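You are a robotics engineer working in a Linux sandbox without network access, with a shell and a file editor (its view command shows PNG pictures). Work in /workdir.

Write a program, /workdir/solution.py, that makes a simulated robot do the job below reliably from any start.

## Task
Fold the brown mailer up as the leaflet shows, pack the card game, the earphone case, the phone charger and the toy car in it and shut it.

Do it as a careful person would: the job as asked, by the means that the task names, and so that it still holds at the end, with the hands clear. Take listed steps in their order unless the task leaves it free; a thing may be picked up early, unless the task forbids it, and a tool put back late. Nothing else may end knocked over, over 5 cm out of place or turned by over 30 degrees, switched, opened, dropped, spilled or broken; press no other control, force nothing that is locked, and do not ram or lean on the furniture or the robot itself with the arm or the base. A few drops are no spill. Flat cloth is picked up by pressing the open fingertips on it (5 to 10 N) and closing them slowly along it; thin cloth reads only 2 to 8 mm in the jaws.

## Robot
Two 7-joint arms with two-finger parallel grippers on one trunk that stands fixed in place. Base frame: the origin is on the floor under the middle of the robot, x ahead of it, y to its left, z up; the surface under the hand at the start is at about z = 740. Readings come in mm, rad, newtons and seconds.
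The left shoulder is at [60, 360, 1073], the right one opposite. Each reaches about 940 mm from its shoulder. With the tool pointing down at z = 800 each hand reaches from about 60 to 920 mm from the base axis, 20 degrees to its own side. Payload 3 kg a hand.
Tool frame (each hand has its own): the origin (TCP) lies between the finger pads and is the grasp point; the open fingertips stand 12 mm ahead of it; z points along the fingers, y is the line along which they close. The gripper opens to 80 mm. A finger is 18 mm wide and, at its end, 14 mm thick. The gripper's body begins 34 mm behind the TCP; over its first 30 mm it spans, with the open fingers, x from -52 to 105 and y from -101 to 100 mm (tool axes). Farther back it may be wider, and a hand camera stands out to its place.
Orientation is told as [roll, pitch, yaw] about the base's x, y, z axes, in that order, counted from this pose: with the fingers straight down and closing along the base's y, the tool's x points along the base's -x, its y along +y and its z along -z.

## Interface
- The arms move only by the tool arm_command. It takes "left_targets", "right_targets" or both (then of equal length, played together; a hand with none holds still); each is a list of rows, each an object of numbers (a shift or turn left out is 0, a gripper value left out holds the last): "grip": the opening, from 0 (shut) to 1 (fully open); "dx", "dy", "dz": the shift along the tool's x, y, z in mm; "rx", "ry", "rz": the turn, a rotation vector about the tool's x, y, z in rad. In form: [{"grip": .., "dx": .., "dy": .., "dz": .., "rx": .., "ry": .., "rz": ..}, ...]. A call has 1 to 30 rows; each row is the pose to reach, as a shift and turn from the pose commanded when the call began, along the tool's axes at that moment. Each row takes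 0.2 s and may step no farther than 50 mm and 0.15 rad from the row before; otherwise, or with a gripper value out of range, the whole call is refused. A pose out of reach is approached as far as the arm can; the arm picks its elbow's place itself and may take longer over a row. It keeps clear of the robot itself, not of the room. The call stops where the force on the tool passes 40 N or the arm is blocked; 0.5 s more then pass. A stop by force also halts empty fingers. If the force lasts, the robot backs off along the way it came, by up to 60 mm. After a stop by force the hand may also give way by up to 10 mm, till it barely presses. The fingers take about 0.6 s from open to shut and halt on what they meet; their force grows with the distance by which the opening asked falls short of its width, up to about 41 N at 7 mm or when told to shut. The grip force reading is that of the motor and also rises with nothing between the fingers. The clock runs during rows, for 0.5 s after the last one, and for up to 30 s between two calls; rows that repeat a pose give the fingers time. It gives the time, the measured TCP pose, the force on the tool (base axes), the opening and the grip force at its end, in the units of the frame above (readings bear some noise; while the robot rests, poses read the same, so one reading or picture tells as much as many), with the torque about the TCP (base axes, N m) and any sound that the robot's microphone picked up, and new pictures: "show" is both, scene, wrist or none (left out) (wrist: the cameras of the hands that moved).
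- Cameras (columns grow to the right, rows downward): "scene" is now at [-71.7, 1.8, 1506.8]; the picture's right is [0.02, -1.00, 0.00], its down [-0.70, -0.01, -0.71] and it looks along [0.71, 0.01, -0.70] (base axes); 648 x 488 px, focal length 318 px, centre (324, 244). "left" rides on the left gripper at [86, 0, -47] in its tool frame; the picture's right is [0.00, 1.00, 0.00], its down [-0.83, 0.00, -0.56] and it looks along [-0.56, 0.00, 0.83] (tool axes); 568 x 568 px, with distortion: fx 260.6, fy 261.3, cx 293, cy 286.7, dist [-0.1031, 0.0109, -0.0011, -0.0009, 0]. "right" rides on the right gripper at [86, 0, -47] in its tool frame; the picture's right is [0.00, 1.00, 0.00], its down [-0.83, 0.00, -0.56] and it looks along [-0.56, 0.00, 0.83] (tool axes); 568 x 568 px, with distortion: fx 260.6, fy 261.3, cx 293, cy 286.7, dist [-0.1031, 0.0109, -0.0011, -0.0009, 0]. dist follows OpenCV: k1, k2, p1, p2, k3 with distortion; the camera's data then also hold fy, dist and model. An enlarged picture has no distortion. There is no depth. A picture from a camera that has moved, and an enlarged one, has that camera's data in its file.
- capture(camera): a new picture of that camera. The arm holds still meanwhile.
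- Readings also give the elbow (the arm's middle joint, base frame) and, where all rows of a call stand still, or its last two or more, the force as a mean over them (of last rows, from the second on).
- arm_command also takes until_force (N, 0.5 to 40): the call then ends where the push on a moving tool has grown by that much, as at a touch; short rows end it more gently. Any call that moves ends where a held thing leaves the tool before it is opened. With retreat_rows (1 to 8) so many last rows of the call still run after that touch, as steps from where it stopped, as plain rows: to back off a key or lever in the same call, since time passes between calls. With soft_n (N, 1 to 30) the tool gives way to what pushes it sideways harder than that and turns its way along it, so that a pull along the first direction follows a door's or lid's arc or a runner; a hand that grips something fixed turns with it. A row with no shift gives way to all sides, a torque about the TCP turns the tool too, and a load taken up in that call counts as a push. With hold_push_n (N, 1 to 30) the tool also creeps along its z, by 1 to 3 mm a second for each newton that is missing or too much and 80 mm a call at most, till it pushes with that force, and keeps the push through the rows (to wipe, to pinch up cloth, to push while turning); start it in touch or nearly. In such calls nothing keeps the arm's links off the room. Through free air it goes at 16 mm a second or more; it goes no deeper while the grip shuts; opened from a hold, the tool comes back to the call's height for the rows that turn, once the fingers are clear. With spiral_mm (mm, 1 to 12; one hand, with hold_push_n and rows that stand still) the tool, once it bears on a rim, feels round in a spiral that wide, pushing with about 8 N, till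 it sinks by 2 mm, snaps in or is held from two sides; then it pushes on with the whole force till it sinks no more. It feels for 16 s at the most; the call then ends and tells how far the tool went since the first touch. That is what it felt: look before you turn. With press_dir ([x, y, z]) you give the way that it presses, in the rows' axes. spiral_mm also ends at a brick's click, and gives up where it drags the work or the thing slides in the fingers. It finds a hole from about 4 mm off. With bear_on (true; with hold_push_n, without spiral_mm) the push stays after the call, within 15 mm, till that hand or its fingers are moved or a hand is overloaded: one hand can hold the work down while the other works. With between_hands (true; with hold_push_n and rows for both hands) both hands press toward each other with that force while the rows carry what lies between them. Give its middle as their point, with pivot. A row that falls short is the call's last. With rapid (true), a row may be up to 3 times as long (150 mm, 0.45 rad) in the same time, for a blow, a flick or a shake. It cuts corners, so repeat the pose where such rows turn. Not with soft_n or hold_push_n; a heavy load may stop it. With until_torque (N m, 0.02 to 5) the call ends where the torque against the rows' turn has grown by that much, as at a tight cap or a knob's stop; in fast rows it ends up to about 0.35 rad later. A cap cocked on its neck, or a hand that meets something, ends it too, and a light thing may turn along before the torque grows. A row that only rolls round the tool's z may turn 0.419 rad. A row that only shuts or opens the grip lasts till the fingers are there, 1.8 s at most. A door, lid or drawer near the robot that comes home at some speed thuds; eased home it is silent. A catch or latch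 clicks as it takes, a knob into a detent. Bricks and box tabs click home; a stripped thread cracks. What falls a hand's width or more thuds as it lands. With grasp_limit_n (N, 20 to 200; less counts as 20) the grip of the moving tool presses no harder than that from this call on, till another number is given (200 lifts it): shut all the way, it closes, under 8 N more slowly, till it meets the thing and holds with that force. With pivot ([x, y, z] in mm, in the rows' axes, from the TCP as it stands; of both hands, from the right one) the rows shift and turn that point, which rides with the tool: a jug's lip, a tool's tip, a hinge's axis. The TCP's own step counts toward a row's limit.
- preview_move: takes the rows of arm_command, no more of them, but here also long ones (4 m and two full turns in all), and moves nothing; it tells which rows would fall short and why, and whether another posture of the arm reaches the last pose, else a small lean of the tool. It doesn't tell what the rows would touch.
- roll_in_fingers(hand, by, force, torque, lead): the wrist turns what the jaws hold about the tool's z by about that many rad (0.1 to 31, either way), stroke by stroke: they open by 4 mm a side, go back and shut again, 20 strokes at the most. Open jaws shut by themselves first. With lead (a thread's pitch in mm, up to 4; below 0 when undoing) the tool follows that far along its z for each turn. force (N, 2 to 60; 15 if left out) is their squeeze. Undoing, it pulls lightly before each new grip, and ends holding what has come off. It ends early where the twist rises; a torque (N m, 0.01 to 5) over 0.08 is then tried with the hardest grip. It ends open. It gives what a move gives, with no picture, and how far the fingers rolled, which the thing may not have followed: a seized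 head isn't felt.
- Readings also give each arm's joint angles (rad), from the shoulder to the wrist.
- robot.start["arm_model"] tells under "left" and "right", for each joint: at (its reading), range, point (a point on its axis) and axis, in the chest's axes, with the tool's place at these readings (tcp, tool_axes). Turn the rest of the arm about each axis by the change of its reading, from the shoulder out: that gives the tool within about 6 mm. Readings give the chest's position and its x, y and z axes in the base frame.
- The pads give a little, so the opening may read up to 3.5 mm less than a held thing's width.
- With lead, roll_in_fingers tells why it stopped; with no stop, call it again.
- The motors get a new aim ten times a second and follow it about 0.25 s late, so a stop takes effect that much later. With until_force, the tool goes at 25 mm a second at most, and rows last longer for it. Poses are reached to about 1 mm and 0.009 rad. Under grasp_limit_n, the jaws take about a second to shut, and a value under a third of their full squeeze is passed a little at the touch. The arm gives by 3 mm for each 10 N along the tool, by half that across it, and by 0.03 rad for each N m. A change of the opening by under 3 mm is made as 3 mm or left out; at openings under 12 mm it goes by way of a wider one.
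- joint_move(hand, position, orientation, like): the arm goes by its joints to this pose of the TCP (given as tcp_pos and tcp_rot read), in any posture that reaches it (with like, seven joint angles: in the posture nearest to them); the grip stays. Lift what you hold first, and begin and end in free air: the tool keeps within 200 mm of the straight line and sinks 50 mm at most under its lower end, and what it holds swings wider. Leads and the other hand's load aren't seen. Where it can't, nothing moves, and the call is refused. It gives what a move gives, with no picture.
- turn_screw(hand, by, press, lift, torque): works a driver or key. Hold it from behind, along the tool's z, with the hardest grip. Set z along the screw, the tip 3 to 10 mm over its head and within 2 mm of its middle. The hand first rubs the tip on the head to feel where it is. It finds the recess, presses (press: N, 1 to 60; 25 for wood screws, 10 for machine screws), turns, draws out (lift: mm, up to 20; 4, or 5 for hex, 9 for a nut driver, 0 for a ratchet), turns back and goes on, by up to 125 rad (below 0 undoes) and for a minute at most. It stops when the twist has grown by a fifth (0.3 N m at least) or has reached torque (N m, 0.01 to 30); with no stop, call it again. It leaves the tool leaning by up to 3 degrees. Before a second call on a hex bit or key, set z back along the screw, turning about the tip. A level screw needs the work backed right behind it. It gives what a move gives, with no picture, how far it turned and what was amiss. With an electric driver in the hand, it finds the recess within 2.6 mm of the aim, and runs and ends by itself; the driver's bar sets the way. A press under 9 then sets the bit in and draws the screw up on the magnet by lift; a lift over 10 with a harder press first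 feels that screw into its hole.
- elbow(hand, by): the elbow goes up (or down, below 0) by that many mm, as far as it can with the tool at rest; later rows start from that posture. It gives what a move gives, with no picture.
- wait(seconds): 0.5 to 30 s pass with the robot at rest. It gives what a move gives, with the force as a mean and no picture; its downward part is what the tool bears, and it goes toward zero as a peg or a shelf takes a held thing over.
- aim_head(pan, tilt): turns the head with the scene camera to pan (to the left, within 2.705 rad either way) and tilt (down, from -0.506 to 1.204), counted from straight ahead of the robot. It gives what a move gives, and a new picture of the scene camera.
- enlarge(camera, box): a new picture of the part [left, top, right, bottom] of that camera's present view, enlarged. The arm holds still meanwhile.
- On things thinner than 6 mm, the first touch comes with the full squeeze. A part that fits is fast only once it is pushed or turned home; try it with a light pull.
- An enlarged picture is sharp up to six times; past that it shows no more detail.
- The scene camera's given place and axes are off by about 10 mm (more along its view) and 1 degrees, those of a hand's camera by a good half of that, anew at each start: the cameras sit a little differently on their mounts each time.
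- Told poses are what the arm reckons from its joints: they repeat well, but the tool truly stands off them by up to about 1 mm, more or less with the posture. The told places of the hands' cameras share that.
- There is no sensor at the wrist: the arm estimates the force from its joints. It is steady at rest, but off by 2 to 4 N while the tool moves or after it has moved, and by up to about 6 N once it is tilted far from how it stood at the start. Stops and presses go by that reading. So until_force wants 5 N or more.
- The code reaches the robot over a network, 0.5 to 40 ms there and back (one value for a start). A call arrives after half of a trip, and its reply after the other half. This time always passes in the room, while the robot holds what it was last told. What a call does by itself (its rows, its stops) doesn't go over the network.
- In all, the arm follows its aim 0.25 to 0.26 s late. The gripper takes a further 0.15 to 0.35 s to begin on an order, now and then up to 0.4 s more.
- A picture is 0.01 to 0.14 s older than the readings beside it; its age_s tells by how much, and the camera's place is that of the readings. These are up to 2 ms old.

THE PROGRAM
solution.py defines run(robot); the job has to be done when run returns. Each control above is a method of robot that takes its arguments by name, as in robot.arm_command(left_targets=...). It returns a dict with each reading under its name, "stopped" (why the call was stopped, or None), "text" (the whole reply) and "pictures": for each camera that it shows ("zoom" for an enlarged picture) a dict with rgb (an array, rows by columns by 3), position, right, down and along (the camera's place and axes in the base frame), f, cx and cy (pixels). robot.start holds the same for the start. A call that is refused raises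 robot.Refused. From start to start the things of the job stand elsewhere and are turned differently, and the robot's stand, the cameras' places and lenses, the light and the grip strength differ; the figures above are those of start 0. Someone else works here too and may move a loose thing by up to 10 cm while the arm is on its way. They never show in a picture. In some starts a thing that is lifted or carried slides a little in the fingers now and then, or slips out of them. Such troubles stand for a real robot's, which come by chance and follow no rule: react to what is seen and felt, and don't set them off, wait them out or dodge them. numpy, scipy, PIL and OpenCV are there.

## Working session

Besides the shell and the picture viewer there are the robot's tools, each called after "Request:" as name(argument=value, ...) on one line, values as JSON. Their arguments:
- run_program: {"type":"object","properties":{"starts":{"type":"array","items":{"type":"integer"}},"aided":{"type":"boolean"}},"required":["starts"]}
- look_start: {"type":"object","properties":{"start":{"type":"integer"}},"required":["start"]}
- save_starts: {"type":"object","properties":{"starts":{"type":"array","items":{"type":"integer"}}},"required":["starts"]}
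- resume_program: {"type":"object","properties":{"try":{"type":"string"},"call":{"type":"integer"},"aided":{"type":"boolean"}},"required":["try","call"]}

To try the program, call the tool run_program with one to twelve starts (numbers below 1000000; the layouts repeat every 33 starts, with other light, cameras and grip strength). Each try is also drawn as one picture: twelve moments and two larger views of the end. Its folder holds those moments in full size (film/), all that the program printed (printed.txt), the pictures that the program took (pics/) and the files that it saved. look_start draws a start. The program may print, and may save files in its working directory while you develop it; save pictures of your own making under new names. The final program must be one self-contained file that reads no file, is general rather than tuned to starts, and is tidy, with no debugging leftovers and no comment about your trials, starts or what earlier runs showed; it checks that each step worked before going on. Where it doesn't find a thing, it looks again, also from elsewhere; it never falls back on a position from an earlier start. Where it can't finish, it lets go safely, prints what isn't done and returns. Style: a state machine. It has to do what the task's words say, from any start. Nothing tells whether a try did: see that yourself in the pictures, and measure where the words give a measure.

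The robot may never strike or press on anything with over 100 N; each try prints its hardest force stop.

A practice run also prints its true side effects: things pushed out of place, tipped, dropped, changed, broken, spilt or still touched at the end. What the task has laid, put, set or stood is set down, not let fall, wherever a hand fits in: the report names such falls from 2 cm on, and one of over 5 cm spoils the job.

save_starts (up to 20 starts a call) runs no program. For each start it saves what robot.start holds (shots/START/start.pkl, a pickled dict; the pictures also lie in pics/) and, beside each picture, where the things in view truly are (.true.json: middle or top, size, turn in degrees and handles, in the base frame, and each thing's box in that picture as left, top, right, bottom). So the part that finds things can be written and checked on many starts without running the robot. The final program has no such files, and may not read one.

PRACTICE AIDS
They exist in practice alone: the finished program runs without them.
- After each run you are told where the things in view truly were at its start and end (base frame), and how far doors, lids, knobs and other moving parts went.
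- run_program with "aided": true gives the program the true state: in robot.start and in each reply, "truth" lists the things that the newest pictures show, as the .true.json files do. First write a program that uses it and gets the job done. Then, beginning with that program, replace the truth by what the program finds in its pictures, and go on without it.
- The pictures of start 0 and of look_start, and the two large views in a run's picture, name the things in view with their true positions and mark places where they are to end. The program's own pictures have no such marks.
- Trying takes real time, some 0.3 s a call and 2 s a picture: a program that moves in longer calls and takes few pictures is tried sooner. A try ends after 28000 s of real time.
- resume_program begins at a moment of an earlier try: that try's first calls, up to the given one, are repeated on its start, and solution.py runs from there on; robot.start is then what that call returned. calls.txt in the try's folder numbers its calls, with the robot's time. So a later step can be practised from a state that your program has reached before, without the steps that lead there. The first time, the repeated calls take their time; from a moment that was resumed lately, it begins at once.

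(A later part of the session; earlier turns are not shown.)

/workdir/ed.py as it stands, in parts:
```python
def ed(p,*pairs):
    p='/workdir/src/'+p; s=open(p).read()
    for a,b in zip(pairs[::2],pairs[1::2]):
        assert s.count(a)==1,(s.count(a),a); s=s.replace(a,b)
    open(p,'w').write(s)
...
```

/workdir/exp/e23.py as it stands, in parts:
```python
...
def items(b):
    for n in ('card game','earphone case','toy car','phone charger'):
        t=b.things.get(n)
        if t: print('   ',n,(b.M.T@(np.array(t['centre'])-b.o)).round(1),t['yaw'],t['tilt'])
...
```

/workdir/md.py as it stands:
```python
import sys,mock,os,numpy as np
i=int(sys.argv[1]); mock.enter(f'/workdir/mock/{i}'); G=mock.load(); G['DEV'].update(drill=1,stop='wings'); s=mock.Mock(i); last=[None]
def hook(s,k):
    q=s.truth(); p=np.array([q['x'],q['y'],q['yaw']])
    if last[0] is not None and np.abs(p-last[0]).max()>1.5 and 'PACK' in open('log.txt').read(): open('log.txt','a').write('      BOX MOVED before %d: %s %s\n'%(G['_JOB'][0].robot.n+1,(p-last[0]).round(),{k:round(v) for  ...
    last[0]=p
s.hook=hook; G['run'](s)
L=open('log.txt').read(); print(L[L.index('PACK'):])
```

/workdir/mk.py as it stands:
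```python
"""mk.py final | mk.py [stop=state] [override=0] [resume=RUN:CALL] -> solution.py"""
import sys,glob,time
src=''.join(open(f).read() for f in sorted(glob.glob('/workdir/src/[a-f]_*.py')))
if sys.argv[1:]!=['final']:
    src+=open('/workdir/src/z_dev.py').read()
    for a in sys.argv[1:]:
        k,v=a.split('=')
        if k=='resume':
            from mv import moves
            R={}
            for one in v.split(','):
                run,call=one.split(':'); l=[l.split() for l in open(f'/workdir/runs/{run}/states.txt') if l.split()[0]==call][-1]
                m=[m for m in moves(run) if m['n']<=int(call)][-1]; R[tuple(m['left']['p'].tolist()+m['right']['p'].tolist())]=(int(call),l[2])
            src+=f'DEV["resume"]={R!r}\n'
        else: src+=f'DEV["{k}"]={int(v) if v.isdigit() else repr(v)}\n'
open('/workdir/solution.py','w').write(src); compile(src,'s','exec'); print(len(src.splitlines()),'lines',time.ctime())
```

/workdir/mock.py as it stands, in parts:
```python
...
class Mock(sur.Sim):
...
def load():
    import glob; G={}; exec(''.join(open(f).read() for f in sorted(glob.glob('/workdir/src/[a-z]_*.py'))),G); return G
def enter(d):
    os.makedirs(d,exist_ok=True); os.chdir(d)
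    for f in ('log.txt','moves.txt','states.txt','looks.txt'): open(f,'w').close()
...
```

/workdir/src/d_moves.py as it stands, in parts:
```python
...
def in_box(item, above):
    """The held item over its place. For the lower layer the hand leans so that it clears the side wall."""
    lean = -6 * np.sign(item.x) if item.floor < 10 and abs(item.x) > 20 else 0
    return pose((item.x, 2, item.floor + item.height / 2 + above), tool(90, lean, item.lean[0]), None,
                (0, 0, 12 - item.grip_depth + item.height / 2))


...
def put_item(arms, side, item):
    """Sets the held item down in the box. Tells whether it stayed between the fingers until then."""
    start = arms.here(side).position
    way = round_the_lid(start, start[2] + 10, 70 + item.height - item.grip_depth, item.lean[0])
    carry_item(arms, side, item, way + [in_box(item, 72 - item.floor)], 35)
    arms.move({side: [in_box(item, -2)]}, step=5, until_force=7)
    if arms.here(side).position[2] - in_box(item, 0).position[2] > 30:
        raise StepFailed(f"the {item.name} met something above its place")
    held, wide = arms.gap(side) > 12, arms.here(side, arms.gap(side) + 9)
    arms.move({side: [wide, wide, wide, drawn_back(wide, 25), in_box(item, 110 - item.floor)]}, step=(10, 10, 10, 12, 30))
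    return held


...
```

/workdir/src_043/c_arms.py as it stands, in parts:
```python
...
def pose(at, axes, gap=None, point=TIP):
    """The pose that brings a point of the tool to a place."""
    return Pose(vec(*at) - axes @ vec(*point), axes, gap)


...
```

```bash
cd /workdir; cat > md2.py <<'E'
import sys,mock,os,numpy as np
i=3; mock.enter(f'/workdir/mock/{i}'); G=mock.load(); G['DEV'].update(drill=1,stop='wings'); s=mock.Mock(i)
def hook(s,k):
    n=G['_JOB'][0].robot.n+1
    if 189<=n<=196:
        p,R=s.pose('earphone case'); q,Q=s.pose('right'); print(n,'item',p.round(),'z axis',R[:,2].round(2),'tcp',q.round(),Q[:,2].round(2),[ {a:round(b,2) for a,b in r.items()} for r in k['right_targets']][:8] if n==194 else '')
    if n>196: raise G['_Halt']()
s.hook=hook; G['run'](s)
E
timeout 570 python md2.py | cut -c1-900
```

```text
Trouble with packing the four things: a finger came down on the card game or its neighbour
Trouble with packing the four things: drill
190 item [545. -44. 750.] z axis [-0. -0.  1.] tcp [544. -69. 857.] [ 0.   0.2 -1. ] 
191 item [545. -44. 750.] z axis [-0. -0.  1.] tcp [545. -56. 804.] [ 0.   0.2 -1. ] 
192 item [545. -44. 750.] z axis [-0. -0.  1.] tcp [546. -46. 761.] [ 0.   0.2 -1. ] 
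193 item [545. -44. 750.] z axis [-0. -0.  1.] tcp [546. -46. 760.] [ 0.   0.2 -1. ] 
194 item [545. -44. 784.] z axis [-0.1  0.1  1. ] tcp [546. -46. 794.] [ 0.   0.2 -1. ] [{'dx': 0.09, 'dy': 2.47, 'dz': -10.72, 'rx': 0.11, 'ry': 0.0, 'rz': -0.04}, {'dx': 0.17, 'dy': 4.95, 'dz': -21.43, 'rx': 0.23, 'ry': 0.01, 'rz': -0.08}, {'dx': -1.19, 'dy': 8.06, 'dz': -34.4, 'rx': 0.23, 'ry': 0.01, 'rz': -0.08}, {'dx': -1.82, 'dy': 38.57, 'dz': -27.89, 'rx': 0.25, 'ry': 0.01, 'rz': -0.08}, {'dx': -2.44, 'dy': 69.07, 'dz': -21.38, 'rx': 0.28, 'ry': 0.01, 'rz': -0.08}, {'dx': -3.07, 'dy': 99.58, 'dz': -14.87, 'rx': 0.31, 'ry': 0.01, 'rz': -0.08}, {'dx': -3.69, 'dy': 130.09, 'dz': -8.35, 'rx': 0.33, 'ry': 0.0, 'rz': -0.07}]
195 item [566.  75. 821.] z axis [-0.1  0.4  0.9] tcp [567.  77. 832.] [-0.  -0.1 -1. ] 
Trouble with packing the four things: the earphone case met something above its place
halted
```

```bash
cd /workdir; python - <<'E'
from ed import *
ed('d_moves.py','70 + item.height - item.grip_depth','82 + item.height - item.grip_depth','in_box(item, 72 - item.floor)','in_box(item, 84 - item.floor)')
E
python mk.py drill=1
```

```text
1810 lines Sun Jan  3 15:16:32 2027
```

Request:
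run_program(starts=[7,40,42,36,37,39], aided=true)

```text
start 7: the program ran to its end; ended at 143 s after 80 calls; force stops 3, the hardest at 46 N; side effects: lost tray was pushed out of place; parcel flap is still touched; parcel lid is still touched; picture: runs/045_start7/film.png
truly, at the start (base frame, mm): brown mailer middle [697.0, 344.0, 741.0], turned -26.0 degrees; card game middle [753.0, 79.0, 753.0], turned 71.0 degrees; brown mailer inside top [698.0, 347.0, 743.0], turned -26.0 degrees; earphone case middle [735.0, 1.0, 755.0], turned 162.0 degrees; phone charger middle [827.0, -27.0, 755.0], turned 156.0 degrees; toy car middle [852.0, 53.0, 754.0], turned 172.0 degrees; brown mailer left front ear middle [556.0, 319.0, 741.0], turned to -0.0 degrees (shut 90.0, open 0.0); brown mailer left wall top middle [558.0, 412.0, 741.0], turned to -0.0 degrees (shut 90.0, open 0.0); brown mailer left inner wall middle [529.0, 426.0, 741.0], turned to -0.0 degrees (shut 90.0, open 0.0); brown mailer left outer wall middle [587.0, 398.0, 741.0], turned to -0.0 degrees (shut 90.0, open 0.0); brown mailer front wall middle [659.0, 267.0, 741.0], turned to 0.0 degrees (shut 90.0, open 0.0); brown mailer left back ear middle [631.0, 470.0, 741.0], turned to 0.0 degrees (shut 90.0, open 0.0); brown mailer back wall middle [735.0, 421.0, 741.0], turned to -0.0 degrees (shut 90.0, open 0.0); brown mailer right front ear middle [763.0, 218.0, 741.0], turned to -0.0 degrees (shut 90.0, open 0.0); lost property tray middle [793.0, 27.0, 748.0], turned 76.0 degrees; brown mailer left lid wing middle [679.0, 542.0, 741.0], turned to 0.0 degrees (shut 90.0, open 0.0)
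truly, at the end (base frame, mm): brown mailer middle [606.0, 337.0, 857.0], turned -1.0 degrees; card game middle [760.0, -3.0, 753.0], turned 90.0 degrees; brown mailer inside top [606.0, 338.0, 861.0], turned -1.0 degrees; earphone case middle [769.0, -82.0, 755.0], turned -179.0 degrees; phone charger middle [865.0, -77.0, 755.0], turned 176.0 degrees; toy car middle [861.0, 6.0, 754.0], turned -168.0 degrees; brown mailer left lid wing middle [507.0, 415.0, 1005.0], turned to 0.6 degrees (shut 90.0, open 0.0); brown mailer lid middle [610.0, 413.0, 1003.0], turned to 23.8 degrees (shut 90.0, open 0.0); brown mailer left back ear middle [494.0, 392.0, 925.0], turned to 0.2 degrees (shut 90.0, open 0.0); brown mailer tuck flap middle [612.0, 418.0, 1082.0], turned to 12.5 degrees (shut 90.0, open 0.0); brown mailer back wall middle [608.0, 390.0, 924.0], turned to 9.8 degrees (shut 90.0, open 0.0); brown mailer right lid wing middle [713.0, 410.0, 1002.0], turned to 0.1 degrees (shut 90.0, open 0.0); brown mailer left outer wall middle [484.0, 340.0, 859.0], turned to -1.0 degrees (shut 90.0, open 0.0); brown mailer left wall top middle [451.0, 342.0, 859.0], turned to -0.0 degrees (shut 90.0, open 0.0); brown mailer right back ear middle [723.0, 386.0, 921.0], turned to 0.2 degrees (shut 90.0, open 0.0); brown mailer left inner wall middle [419.0, 343.0, 859.0], turned to -0.0 degrees (shut 90.0, open 0.0)
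truly, parts that move: brown mailer left front ear turns from 90 (shut) to 0 (open) degrees: -0 at the start, -5.9 to 0.6 on the way, 0.6 at the end; brown mailer left wall top turns from 90 (shut) to 0 (open) degrees: -0 at the start, -0 to -0 on the way, -0 at the end; brown mailer left inner wall turns from 90 (shut) to 0 (open) degrees: -0 at the start, -0 to -0 on the way, -0 at the end; brown mailer left outer wall turns from 90 (shut) to 0 (open) degrees: -0 at the start, -1.1 to -0 on the way, -1 at the end; brown mailer front wall turns from 90 (shut) to 0 (open) degrees: 0 at the start, 0 to 142.8 on the way, 83.2 at the end; brown mailer left back ear turns from 90 (shut) to 0 (open) degrees: 0 at the start, 0 to 0.2 on the way, 0.2 at the end; brown mailer back wall turns from 90 (shut) to 0 (open) degrees: -0 at the start, -0 to 10.8 on the way, 9.8 at the end; brown mailer right front ear turns from 90 (shut) to 0 (open) degrees: -0 at the start, -5.9 to 0.1 on the way, 0.1 at the end
halted

start 40: the program ran to its end; ended at 1004 s after 557 calls; force stops 1, the hardest at 40 N; side effects: none; picture: runs/045_start40/film.png
truly, at the start (base frame, mm): brown mailer middle [697.0, 344.0, 741.0], turned -26.0 degrees; card game middle [753.0, 79.0, 753.0], turned 71.0 degrees; brown mailer inside top [698.0, 347.0, 743.0], turned -26.0 degrees; earphone case middle [735.0, 1.0, 755.0], turned 162.0 degrees; phone charger middle [827.0, -27.0, 755.0], turned 156.0 degrees; toy car middle [852.0, 53.0, 754.0], turned 172.0 degrees; brown mailer left front ear middle [556.0, 319.0, 741.0], turned to -0.0 degrees (shut 90.0, open 0.0); brown mailer left outer wall middle [587.0, 398.0, 741.0], turned to -0.0 degrees (shut 90.0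, open 0.0); brown mailer left wall top middle [558.0, 412.0, 741.0], turned to -0.0 degrees (shut 90.0, open 0.0); brown mailer front wall middle [659.0, 267.0, 741.0], turned to 0.0 degrees (shut 90.0, open 0.0); brown mailer left inner wall middle [529.0, 426.0, 741.0], turned to -0.0 degrees (shut 90.0, open 0.0); brown mailer left back ear middle [631.0, 470.0, 741.0], turned to 0.0 degrees (shut 90.0, open 0.0); brown mailer back wall middle [735.0, 421.0, 741.0], turned to -0.0 degrees (shut 90.0, open 0.0); brown mailer right front ear middle [763.0, 218.0, 741.0], turned to -0.0 degrees (shut 90.0, open 0.0); brown mailer right outer wall middle [807.0, 290.0, 741.0], turned to -0.0 degrees (shut 90.0, open 0.0); brown mailer left lid wing middle [679.0, 542.0, 741.0], turned to 0.0 degrees (shut 90.0, open 0.0)
truly, at the end (base frame, mm): brown mailer middle [589.0, 341.0, 741.0], turned -87.0 degrees; card game middle [591.0, 375.0, 751.0], turned 95.0 degrees; brown mailer inside top [593.0, 341.0, 743.0], turned -87.0 degrees; earphone case middle [598.0, 308.0, 753.0], turned -175.0 degrees; phone charger middle [586.0, 307.0, 773.0], turned -176.0 degrees; toy car middle [659.0, 44.0, 755.0], turned 71.0 degrees; brown mailer right lid wing middle [666.0, 242.0, 854.0], turned to -0.1 degrees (shut 90.0, open 0.0); lost property tray middle [792.0, 21.0, 748.0], turned 75.0 degrees; brown mailer right wall top middle [594.0, 250.0, 800.0], turned to 84.5 degrees (shut 90.0, open 0.0); brown mailer right outer wall middle [594.0, 247.0, 771.0], turned to 89.5 degrees (shut 90.0, open 0.0); brown mailer right front ear middle [563.0, 249.0, 769.0], turned to 89.5 degrees (shut 90.0, open 0.0); brown mailer tuck flap middle [680.0, 346.0, 930.0], turned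 to -0.4 degrees (shut 90.0, open 0.0); brown mailer lid middle [660.0, 345.0, 853.0], turned to -14.1 degrees (shut 90.0, open 0.0); brown mailer back wall middle [646.0, 344.0, 771.0], turned to 89.5 degrees (shut 90.0, open 0.0); brown mailer front wall middle [532.0, 337.0, 770.0], turned to 90.1 degrees (shut 90.0, open 0.0); brown mailer left lid wing middle [652.0, 448.0, 854.0], turned to 5.2 degrees (shut 90.0, open 0.0)
truly, parts that move: brown mailer left front ear turns from 90 (shut) to 0 (open) degrees: -0 at the start, -13.6 to 169.9 on the way, 89.5 at the end; brown mailer left outer wall turns from 90 (shut) to 0 (open) degrees: -0 at the start, -1.9 to 90 on the way, 89.6 at the end; brown mailer left wall top turns from 90 (shut) to 0 (open) degrees: -0 at the start, -0 to 86.2 on the way, 82.3 at the end; brown mailer front wall turns from 90 (shut) to 0 (open) degrees: 0 at the start, 0 to 141.3 on the way, 90.1 at the end; brown mailer left inner wall turns from 90 (shut) to 0 (open) degrees: -0 at the start, -0 to 111.2 on the way, 96.9 at the end; brown mailer left back ear turns from 90 (shut) to 0 (open) degrees: 0 at the start, -42.4 to 172 on the way, 89.5 at the end; brown mailer back wall turns from 90 (shut) to 0 (open) degrees: -0 at the start, -0 to 151.8 on the way, 89.5 at the end; brown mailer right front ear turns from 90 (shut) to 0 (open) degrees: -0 at the start, -13.6 to 172 on the way, 89.5 at the end
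Trouble with packing the four things: a finger came down on the card game or its neighbour
Trouble with packing the four things: drill
Trouble with packing the four things: drill
Trouble with packing the four things: drill
Trouble with packing the four things: the toy car does not stay in sight
Trouble with packing the four things: the toy car does not stay in sight
Trouble with packing the four things: the toy car does not stay in sight
Trouble with packing the four things: the toy car does not stay in sight
Not done: packing the four things, folding the lid's wings, shutting the lid, pressing the lid home

start 42: the program ran to its end; ended at 888 s after 551 calls; force stops 0; side effects: none; picture: runs/045_start42/film.png
truly, at the start (base frame, mm): brown mailer middle [640.0, 239.0, 741.0], turned -19.0 degrees; card game middle [703.0, -47.0, 753.0], turned 76.0 degrees; brown mailer inside top [641.0, 243.0, 743.0], turned -19.0 degrees; earphone case middle [691.0, -126.0, 755.0], turned 167.0 degrees; phone charger middle [786.0, -146.0, 755.0], turned 161.0 degrees; toy car middle [803.0, -64.0, 754.0], turned 177.0 degrees; brown mailer front wall middle [612.0, 159.0, 741.0], turned to 0.0 degrees (shut 90.0, open 0.0); brown mailer left outer wall middle [524.0, 279.0, 741.0], turned to -0.0 degrees (shut 90.0, open 0.0); brown mailer left front ear middle [504.0, 197.0, 741.0], turned to -0.0 degrees (shut 90.0, open 0.0); brown mailer back wall middle [668.0, 320.0, 741.0], turned to -0.0 degrees (shut 90.0, open 0.0); brown mailer left wall top middle [493.0, 290.0, 741.0], turned to -0.0 degrees (shut 90.0, open 0.0); brown mailer left back ear middle [559.0, 356.0, 741.0], turned to 0.0 degrees (shut 90.0, open 0.0); brown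 mailer left inner wall middle [463.0, 300.0, 741.0], turned to -0.0 degrees (shut 90.0, open 0.0); brown mailer right outer wall middle [756.0, 200.0, 741.0], turned to -0.0 degrees (shut 90.0, open 0.0); brown mailer right front ear middle [721.0, 123.0, 741.0], turned to -0.0 degrees (shut 90.0, open 0.0); brown mailer right back ear middle [776.0, 282.0, 741.0], turned to 0.0 degrees (shut 90.0, open 0.0)
truly, at the end (base frame, mm): brown mailer middle [568.0, 217.0, 741.0], turned -89.0 degrees; card game middle [572.0, 253.0, 751.0], turned 91.0 degrees; brown mailer inside top [572.0, 217.0, 743.0], turned -89.0 degrees; earphone case middle [571.0, 183.0, 753.0], turned -179.0 degrees; phone charger middle [559.0, 184.0, 773.0], turned -178.0 degrees; toy car middle [621.0, -72.0, 755.0], turned -100.0 degrees; brown mailer right lid wing middle [635.0, 116.0, 855.0], turned to -0.2 degrees (shut 90.0, open 0.0); brown mailer left lid wing middle [630.0, 322.0, 855.0], turned to 0.3 degrees (shut 90.0, open 0.0); lost property tray middle [748.0, -93.0, 748.0], turned 81.0 degrees; brown mailer right wall top middle [570.0, 127.0, 800.0], turned to 81.7 degrees (shut 90.0, open 0.0); brown mailer right outer wall middle [570.0, 124.0, 771.0], turned to 89.6 degrees (shut 90.0, open 0.0); brown mailer left wall top middle [566.0, 307.0, 800.0], turned to 83.4 degrees (shut 90.0, open 0.0); brown mailer right inner wall middle [570.0, 131.0, 772.0], turned to 97.5 degrees (shut 90.0, open 0.0); brown mailer tuck flap middle [643.0, 219.0, 933.0], turned to -0.6 degrees (shut 90.0, open 0.0); brown mailer right front ear middle [539.0, 126.0, 769.0], turned to 89.5 degrees (shut 90.0, open 0.0); brown mailer left outer wall middle [566.0, 311.0, 771.0], turned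 to 89.6 degrees (shut 90.0, open 0.0)
truly, parts that move: brown mailer front wall turns from 90 (shut) to 0 (open) degrees: 0 at the start, 0 to 141.3 on the way, 90.4 at the end; brown mailer left outer wall turns from 90 (shut) to 0 (open) degrees: -0 at the start, -1.8 to 90.4 on the way, 89.6 at the end; brown mailer left front ear turns from 90 (shut) to 0 (open) degrees: -0 at the start, -13.6 to 172 on the way, 89.5 at the end; brown mailer back wall turns from 90 (shut) to 0 (open) degrees: -0 at the start, -0 to 148.2 on the way, 90.1 at the end; brown mailer left wall top turns from 90 (shut) to 0 (open) degrees: -0 at the start, -0 to 84.7 on the way, 83.4 at the end; brown mailer left back ear turns from 90 (shut) to 0 (open) degrees: 0 at the start, -27.9 to 169.5 on the way, 89.5 at the end; brown mailer left inner wall turns from 90 (shut) to 0 (open) degrees: -0 at the start, -0 to 108.6 on the way, 95.9 at the end; brown mailer right outer wall turns from 90 (shut) to 0 (open) degrees: -0 at the start, -0 to 90.3 on the way, 89.6 at the end
Trouble with packing the four things: a finger came down on the card game or its neighbour
Trouble with packing the four things: drill
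Trouble with packing the four things: drill
Trouble with packing the four things: drill
Trouble with packing the four things: the toy car does not stay in sight
Trouble with packing the four things: the toy car does not stay in sight
Trouble with packing the four things: the toy car does not stay in sight
Trouble with packing the four things: the toy car does not stay in sight
Not done: packing the four things, folding the lid's wings, shutting the lid, pressing the lid home

start 36: the program ran to its end; ended at 779 s after 473 calls; force stops 1, the hardest at 40 N; side effects: none; picture: runs/045_start36/film.png
truly, at the start (base frame, mm): brown mailer middle [608.0, 56.0, 741.0], turned 3.0 degrees; card game middle [704.0, -373.0, 753.0], turned -151.0 degrees; brown mailer inside top [608.0, 60.0, 743.0], turned 3.0 degrees; earphone case middle [769.0, -326.0, 755.0], turned -60.0 degrees; phone charger middle [717.0, -245.0, 755.0], turned -66.0 degrees; toy car middle [646.0, -288.0, 754.0], turned -50.0 degrees; brown mailer left inner wall middle [422.0, 45.0, 741.0], turned to -0.0 degrees (shut 90.0, open 0.0); brown mailer left wall top middle [453.0, 47.0, 741.0], turned to -0.0 degrees (shut 90.0, open 0.0); brown mailer left outer wall middle [486.0, 49.0, 741.0], turned to -0.0 degrees (shut 90.0, open 0.0); brown mailer left front ear middle [498.0, -35.0, 741.0], turned to -0.0 degrees (shut 90.0, open 0.0); brown mailer left back ear middle [488.0, 133.0, 741.0], turned to 0.0 degrees (shut 90.0, open 0.0); brown mailer left lid wing middle [495.0, 220.0, 741.0], turned to 0.0 degrees (shut 90.0, open 0.0); brown mailer front wall middle [613.0, -29.0, 741.0], turned to 0.0 degrees (shut 90.0, open 0.0); lost property tray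 middle [708.0, -307.0, 748.0], turned -146.0 degrees; brown mailer back wall middle [603.0, 142.0, 741.0], turned to -0.0 degrees (shut 90.0, open 0.0); brown mailer lid middle [598.0, 225.0, 741.0], turned to -0.0 degrees (shut 90.0, open 0.0)
truly, at the end (base frame, mm): brown mailer middle [564.0, 138.0, 741.0], turned -86.0 degrees; card game middle [563.0, 172.0, 751.0], turned -86.0 degrees; brown mailer inside top [568.0, 139.0, 743.0], turned -86.0 degrees; earphone case middle [570.0, 106.0, 753.0], turned 5.0 degrees; phone charger middle [662.0, -134.0, 758.0], turned 35.0 degrees; toy car middle [646.0, -288.0, 754.0], turned -50.0 degrees; brown mailer left lid wing middle [628.0, 247.0, 853.0], turned to 0.5 degrees (shut 90.0, open 0.0); brown mailer left wall top middle [557.0, 228.0, 800.0], turned to 81.9 degrees (shut 90.0, open 0.0); brown mailer tuck flap middle [658.0, 146.0, 929.0], turned to -0.5 degrees (shut 90.0, open 0.0); brown mailer left outer wall middle [556.0, 232.0, 771.0], turned to 89.6 degrees (shut 90.0, open 0.0); brown mailer left inner wall middle [557.0, 225.0, 772.0], turned to 97.3 degrees (shut 90.0, open 0.0); brown mailer lid middle [636.0, 144.0, 852.0], turned to -15.3 degrees (shut 90.0, open 0.0); lost property tray middle [708.0, -307.0, 748.0], turned -146.0 degrees; brown mailer back wall middle [620.0, 143.0, 771.0], turned to 89.3 degrees (shut 90.0, open 0.0); brown mailer front wall middle [507.0, 134.0, 770.0], turned to 90.0 degrees (shut 90.0, open 0.0); toy boat middle [750.0, 600.0, 757.0], turned -20.0 degrees
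truly, parts that move: brown mailer left inner wall turns from 90 (shut) to 0 (open) degrees: -0 at the start, -0 to 109.4 on the way, 97.3 at the end; brown mailer left wall top turns from 90 (shut) to 0 (open) degrees: -0 at the start, -0 to 84 on the way, 81.9 at the end; brown mailer left outer wall turns from 90 (shut) to 0 (open) degrees: -0 at the start, -1.8 to 90.4 on the way, 89.6 at the end; brown mailer left front ear turns from 90 (shut) to 0 (open) degrees: -0 at the start, -12.9 to 172 on the way, 89.5 at the end; brown mailer left back ear turns from 90 (shut) to 0 (open) degrees: 0 at the start, -36.9 to 171.5 on the way, 89.5 at the end; brown mailer left lid wing turns from 90 (shut) to 0 (open) degrees: 0 at the start, 0 to 1.6 on the way, 0.5 at the end; brown mailer front wall turns from 90 (shut) to 0 (open) degrees: 0 at the start, 0 to 141 on the way, 90 at the end; brown mailer back wall turns from 90 (shut) to 0 (open) degrees: -0 at the start, -0 to 150.3 on the way, 89.3 at the end
Trouble with packing the four things: a finger came down on the card game or its neighbour
Trouble with packing the four things: drill
Trouble with packing the four things: drill
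Trouble with packing the four things: the phone charger does not stay in sight
Trouble with packing the four things: the phone charger does not stay in sight
Trouble with packing the four things: the phone charger does not stay in sight
Trouble with packing the four things: the phone charger does not stay in sight
Not done: packing the four things, folding the lid's wings, shutting the lid, pressing the lid home

start 37: the program ran to its end; ended at 744 s after 420 calls; force stops 3, the hardest at 76 N; side effects: none; picture: runs/045_start37/film.png
truly, at the start (base frame, mm): brown mailer middle [656.0, 186.0, 741.0], turned 12.0 degrees; card game middle [642.0, -177.0, 753.0], turned 131.0 degrees; brown mailer inside top [655.0, 190.0, 743.0], turned 12.0 degrees; earphone case middle [701.0, -231.0, 755.0], turned -138.0 degrees; phone charger middle [770.0, -164.0, 755.0], turned -144.0 degrees; toy car middle [713.0, -103.0, 754.0], turned -128.0 degrees; brown mailer left back ear middle [527.0, 245.0, 741.0], turned to 0.0 degrees (shut 90.0, open 0.0); brown mailer left outer wall middle [536.0, 161.0, 741.0], turned to -0.0 degrees (shut 90.0, open 0.0); brown mailer left wall top middle [504.0, 154.0, 741.0], turned to 0.0 degrees (shut 90.0, open 0.0); brown mailer left inner wall middle [473.0, 148.0, 741.0], turned to 0.0 degrees (shut 90.0, open 0.0); brown mailer left lid wing middle [520.0, 332.0, 741.0], turned to 0.0 degrees (shut 90.0, open 0.0); brown mailer left front ear middle [561.0, 80.0, 741.0], turned to -0.0 degrees (shut 90.0, open 0.0); brown mailer back wall middle [639.0, 270.0, 741.0], turned to -0.0 degrees (shut 90.0, open 0.0); lost property tray middle [707.0, -167.0, 748.0], turned 136.0 degrees; brown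 mailer lid middle [622.0, 352.0, 741.0], turned to -0.0 degrees (shut 90.0, open 0.0); brown mailer front wall middle [673.0, 102.0, 741.0], turned to 0.0 degrees (shut 90.0, open 0.0)
truly, at the end (base frame, mm): brown mailer middle [565.0, 178.0, 741.0], turned -87.0 degrees; brown mailer right wall top middle [570.0, 88.0, 800.0], turned to 84.0 degrees (shut 90.0, open 0.0); brown mailer left wall top middle [560.0, 268.0, 800.0], turned to 84.1 degrees (shut 90.0, open 0.0); brown mailer right lid wing middle [570.0, 100.0, 776.0], turned to 101.6 degrees (shut 90.0, open 0.0); brown mailer right outer wall middle [570.0, 84.0, 771.0], turned to 89.5 degrees (shut 90.0, open 0.0); brown mailer left lid wing middle [561.0, 255.0, 776.0], turned to 103.2 degrees (shut 90.0, open 0.0); brown mailer right inner wall middle [570.0, 92.0, 772.0], turned to 95.3 degrees (shut 90.0, open 0.0); brown mailer left outer wall middle [560.0, 271.0, 771.0], turned to 89.5 degrees (shut 90.0, open 0.0); brown mailer left inner wall middle [560.0, 264.0, 772.0], turned to 95.2 degrees (shut 90.0, open 0.0); brown mailer right front ear middle [538.0, 86.0, 769.0], turned to 89.5 degrees (shut 90.0, open 0.0); brown mailer lid middle [566.0, 178.0, 797.0], turned to 91.4 degrees (shut 90.0, open 0.0); brown mailer front wall middle [508.0, 175.0, 770.0], turned to 89.3 degrees (shut 90.0, open 0.0); brown mailer tuck flap middle [511.0, 175.0, 769.0], turned to 88.1 degrees (shut 90.0, open 0.0); brown mailer back wall middle [621.0, 181.0, 771.0], turned to 91.0 degrees (shut 90.0, open 0.0); lost property tray middle [707.0, -167.0, 748.0], turned 136.0 degrees; toy boat middle [750.0, 650.0, 757.0], turned -20.0 degrees
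truly, parts that move: brown mailer left back ear turns from 90 (shut) to 0 (open) degrees: 0 at the start, -45.1 to 172 on the way, 89.5 at the end; brown mailer left outer wall turns from 90 (shut) to 0 (open) degrees: -0 at the start, -1.9 to 90.2 on the way, 89.5 at the end; brown mailer left wall top turns from 90 (shut) to 0 (open) degrees: 0 at the start, 0 to 87.2 on the way, 84.1 at the end; brown mailer left inner wall turns from 90 (shut) to 0 (open) degrees: 0 at the start, 0 to 109.6 on the way, 95.2 at the end; brown mailer left lid wing turns from 90 (shut) to 0 (open) degrees: 0 at the start, 0 to 172 on the way, 103.2 at the end; brown mailer left front ear turns from 90 (shut) to 0 (open) degrees: -0 at the start, -10.8 to 172 on the way, 89.5 at the end; brown mailer back wall turns from 90 (shut) to 0 (open) degrees: -0 at the start, -0 to 152.4 on the way, 91 at the end; brown mailer lid turns from 90 (shut) to 0 (open) degrees: -0 at the start, -23.3 to 91.4 on the way, 91.4 at the end
Trouble with folding the back wall: the back wall does not stay up
Trouble with packing the four things: a finger came down on the card game or its neighbour
Trouble with packing the four things: drill
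Trouble with packing the four things: drill
Trouble with packing the four things: drill
The mailer is folded, packed and shut.

start 39: the program ran to its end; ended at 117 s after 60 calls; force stops 5, the hardest at 49 N; side effects: parcel flap is still touched; parcel lid is still touched; picture: runs/045_start39/film.png
truly, at the start (base frame, mm): brown mailer middle [687.0, 45.0, 741.0], turned 35.0 degrees; card game middle [776.0, -242.0, 753.0], turned -46.0 degrees; brown mailer inside top [685.0, 48.0, 743.0], turned 35.0 degrees; earphone case middle [715.0, -190.0, 755.0], turned 45.0 degrees; phone charger middle [649.0, -260.0, 755.0], turned 39.0 degrees; toy car middle [709.0, -318.0, 754.0], turned 55.0 degrees; brown mailer lid middle [590.0, 184.0, 741.0], turned to -0.0 degrees (shut 90.0, open 0.0); brown mailer tuck flap middle [544.0, 250.0, 741.0], turned to -0.0 degrees (shut 90.0, open 0.0); brown mailer right lid wing middle [674.0, 244.0, 741.0], turned to 0.0 degrees (shut 90.0, open 0.0); brown mailer back wall middle [638.0, 115.0, 741.0], turned to -0.0 degrees (shut 90.0, open 0.0); brown mailer left lid wing middle [505.0, 126.0, 741.0], turned to 0.0 degrees (shut 90.0, open 0.0); brown mailer right back ear middle [733.0, 179.0, 741.0], turned to 0.0 degrees (shut 90.0, open 0.0); brown mailer left back ear middle [545.0, 48.0, 741.0], turned to 0.0 degrees (shut 90.0, open 0.0); brown mailer right outer wall middle [787.0, 115.0, 741.0], turned to -0.0 degrees (shut 90.0, open 0.0); brown mailer right wall top middle [814.0, 133.0, 741.0], turned to 0.0 degrees (shut 90.0, open 0.0); brown mailer left outer wall middle [586.0, -25.0, 741.0], turned to -0.0 degrees (shut 90.0, open 0.0)
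truly, at the end (base frame, mm): brown mailer middle [592.0, 231.0, 860.0], turned -1.0 degrees; card game middle [776.0, -242.0, 753.0], turned -46.0 degrees; brown mailer inside top [592.0, 233.0, 864.0], turned -1.0 degrees; earphone case middle [715.0, -190.0, 755.0], turned 45.0 degrees; phone charger middle [649.0, -260.0, 755.0], turned 39.0 degrees; toy car middle [709.0, -318.0, 754.0], turned 55.0 degrees; brown mailer left lid wing middle [491.0, 309.0, 1006.0], turned to 1.3 degrees (shut 90.0, open 0.0); brown mailer lid middle [594.0, 307.0, 1005.0], turned to 24.4 degrees (shut 90.0, open 0.0); brown mailer left back ear middle [479.0, 285.0, 926.0], turned to 0.5 degrees (shut 90.0, open 0.0); brown mailer tuck flap middle [594.0, 313.0, 1085.0], turned to 12.6 degrees (shut 90.0, open 0.0); brown mailer back wall middle [593.0, 284.0, 926.0], turned to 9.6 degrees (shut 90.0, open 0.0); brown mailer left outer wall middle [470.0, 233.0, 860.0], turned to -0.7 degrees (shut 90.0, open 0.0); brown mailer right lid wing middle [697.0, 306.0, 1006.0], turned to 0.1 degrees (shut 90.0, open 0.0); brown mailer left wall top middle [438.0, 234.0, 860.0], turned to -0.0 degrees (shut 90.0, open 0.0); brown mailer left inner wall middle [406.0, 235.0, 859.0], turned to -0.0 degrees (shut 90.0, open 0.0); brown mailer right back ear middle [708.0, 281.0, 925.0], turned to 0.5 degrees (shut 90.0, open 0.0)
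truly, parts that move: brown mailer lid turns from 90 (shut) to 0 (open) degrees: -0 at the start, -0 to 67.1 on the way, 24.4 at the end; brown mailer tuck flap turns from 90 (shut) to 0 (open) degrees: -0 at the start, -6.4 to 36 on the way, 12.6 at the end; brown mailer right lid wing turns from 90 (shut) to 0 (open) degrees: 0 at the start, 0 to 0.1 on the way, 0.1 at the end; brown mailer back wall turns from 90 (shut) to 0 (open) degrees: -0 at the start, -0 to 26.7 on the way, 9.6 at the end; brown mailer left lid wing turns from 90 (shut) to 0 (open) degrees: 0 at the start, -1 to 2.9 on the way, 1.3 at the end; brown mailer right back ear turns from 90 (shut) to 0 (open) degrees: 0 at the start, 0 to 0.5 on the way, 0.5 at the end; brown mailer left back ear turns from 90 (shut) to 0 (open) degrees: 0 at the start, 0 to 0.5 on the way, 0.5 at the end; brown mailer right outer wall turns from 90 (shut) to 0 (open) degrees: -0 at the start, -0 to 0.8 on the way, 0.8 at the end
halted
```

```bash
cd /workdir; for s in 7 39 37; do echo "== $s"; sed -n '/^ALIGN/,/^LEFT_SIDE/p' runs/045_start$s/log.txt | cut -c1-230 | head -30; done
```

```text
== 7
ALIGN  #18 t21 edge [530.   -0.2] tray [793.9  25.8  75.7]
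    look #27 t33 ok 0.72 cpu0.1 x=605 y=298 yaw=-30 | ERR 1.2 0.5 -0.2 
    look #35 t43 ok 0.60 cpu0.1 x=570 y=275 yaw=-4 | ERR 0.4 -0.3 0.3 
    look #43 t53 ok 0.58 cpu0.1 x=562 y=262 | ERR 1.0 0.4 0.3 
FRONT  #43 t53
ALIGN  #43 t53 edge [530.   -0.2] tray [793.9  25.8  75.7]
      TXT 45 ['stopped in row 7 (left hand): the force on the tool passed its limit at 40 N']
    look #54 t77 ok 0.62 cpu0.7 front=80 x=563 y=265 | ERR 0.7 -0.0 0.1 Lfrea=-6
BACK  #54 t77
ALIGN  #54 t77 edge [530.   -0.2] tray [793.9  25.8  75.7]
    station [562.2 260.    2.2] tray [793.9  25.8  75.7]
    look #65 t96 ok 0.61 cpu0.1 front=80 x=561 y=258 | ERR 0.8 0.5 0.4 
      TXT 67 ['stopped in row 17 (left hand): the force on the tool passed its limit at 46 N']
      TXT 70 ['stopped in row 5 (right hand): the force on the tool passed its limit at 40 N']
    look #80 t139 LOST 0.00 cpu4.0 back=10 front=80 lid=24 tilt=48 tuck=12 x=606 y=337 | ERR -44.2 -78.5 3.4 back=80 Lbaea=-24 lid=-36 Rbaea=-24 tuck=-12 x=-44 y=-78
== 39
ALIGN  #16 t16 edge [478.   0.] tray [ 710.2 -254.6  138.6]
    look #24 t29 ok 0.58 cpu0.1 x=534 y=142 yaw=9 | ERR -1.1 -0.9 -0.2 
    look #32 t40 ok 0.62 cpu0.1 x=516 y=149 yaw=4 | ERR -0.9 -0.2 -0.7 
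FRONT  #32 t40
ALIGN  #32 t40 edge [478.   0.] tray [ 710.2 -254.6  138.6]
      TXT 34 ['stopped in row 8 (left hand): the force on the tool passed its limit at 40 N']
    look #43 t65 ok 0.65 cpu0.6 front=80 x=517 y=153 | ERR -0.1 -0.7 0.2 Lfrea=-6
BACK  #43 t65
ALIGN  #43 t65 edge [478.   0.] tray [ 710.2 -254.6  138.6]
      TXT 45 ['stopped in row 15 (right hand): the force on the tool passed its limit at 40 N']
      TXT 46 ['stopped in row 8 (left hand): the force on the tool passed its limit at 49 N']
      TXT 49 ['stopped in row 6 (right hand): the force on the tool passed its limit at 43 N']
      TXT 50 ['stopped in row 11 (left hand): the force on the tool passed its limit at 43 N']
    look #60 t113 LOST 0.01 cpu3.9 back=10 front=80 lid=24 tilt=48 tuck=13 x=592 y=231 | ERR -75.1 -78.7 2.2 back=80 Lbaea=-24 Lfrea=-6 lid=-36 Rbaea=-24 tuck=-13 x=-75 y=-79
== 37
ALIGN  #16 t15 edge [429.    0.2] tray [ 706.3 -167.9  136.2]
    look #24 t27 ok 0.64 cpu0.1 x=476 y=151 yaw=3 | ERR -0.1 -0.3 -0.4 
    look #32 t37 ok 0.62 cpu0.2 x=465 y=150 | ERR -0.1 -0.4 -0.0 
FRONT  #32 t37
ALIGN  #32 t37 edge [429.    0.2] tray [ 706.3 -167.9  136.2]
      TXT 34 ['stopped in row 7 (left hand): the force on the tool passed its limit at 40 N']
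    look #43 t60 ok 0.60 cpu0.6 front=82 x=465 y=152 | ERR 0.2 -0.4 -0.3 Lfrea=-6
BACK  #43 t60
ALIGN  #43 t60 edge [429.    0.2] tray [ 706.3 -167.9  136.2]
      TXT 45 ['stopped in row 15 (right hand): the force on the tool passed its limit at 40 N']
      TXT 46 ['stopped in row 9 (left hand): the force on the tool passed its limit at 76 N']
      TXT 51 ['the left forearm leant on something, up to 5 N']
      TXT 52 ['the left forearm leant on something, up to 6 N']
    look #58 t106 ok 0.54 cpu3.8 back=50 front=81 lid=20 x=480 y=38 yaw=9 | ERR 1.0 -0.9 -0.0 back=19 Lbaea=-7 Lfrea=-4 lid=-35 Rbaea=-7
    FAILED <run_path>.StepFailed: the back wall does not stay up
    failed #59 t106 g80/80 back=50 front=81 lid=20 x=480 y=38 yaw=9
    look #66 t115 ok 0.52 cpu1.0 back=50 front=81 lid=20 x=480 y=38 yaw=9 | ERR 1.1 -0.1 0.1 back=15 Lbaea=-7 Lfrea=-4 lid=-36 Rbaea=-7
BACK  #66 t115
ALIGN  #66 t115 edge [429.    0.2] tray [ 706.3 -167.9  136.2]
    station [462.5 150.    1.8] tray [ 706.3 -167.9  136.2]
    look #77 t137 ok 0.56 cpu0.9 back=49 front=82 lid=20 x=461 y=150 | ERR 0.9 0.1 -0.1 back=13 Lbaea=-7 Lfrea=-5 lid=-30 Rbaea=-9
    look #90 t175 ok 0.66 cpu0.7 front=82 lid=-9 Rbaea=-22 x=468 y=141 yaw=4 | ERR 0.4 0.2 0.1 Lbaea=-24
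LEFT_SIDE  #90 t175
```

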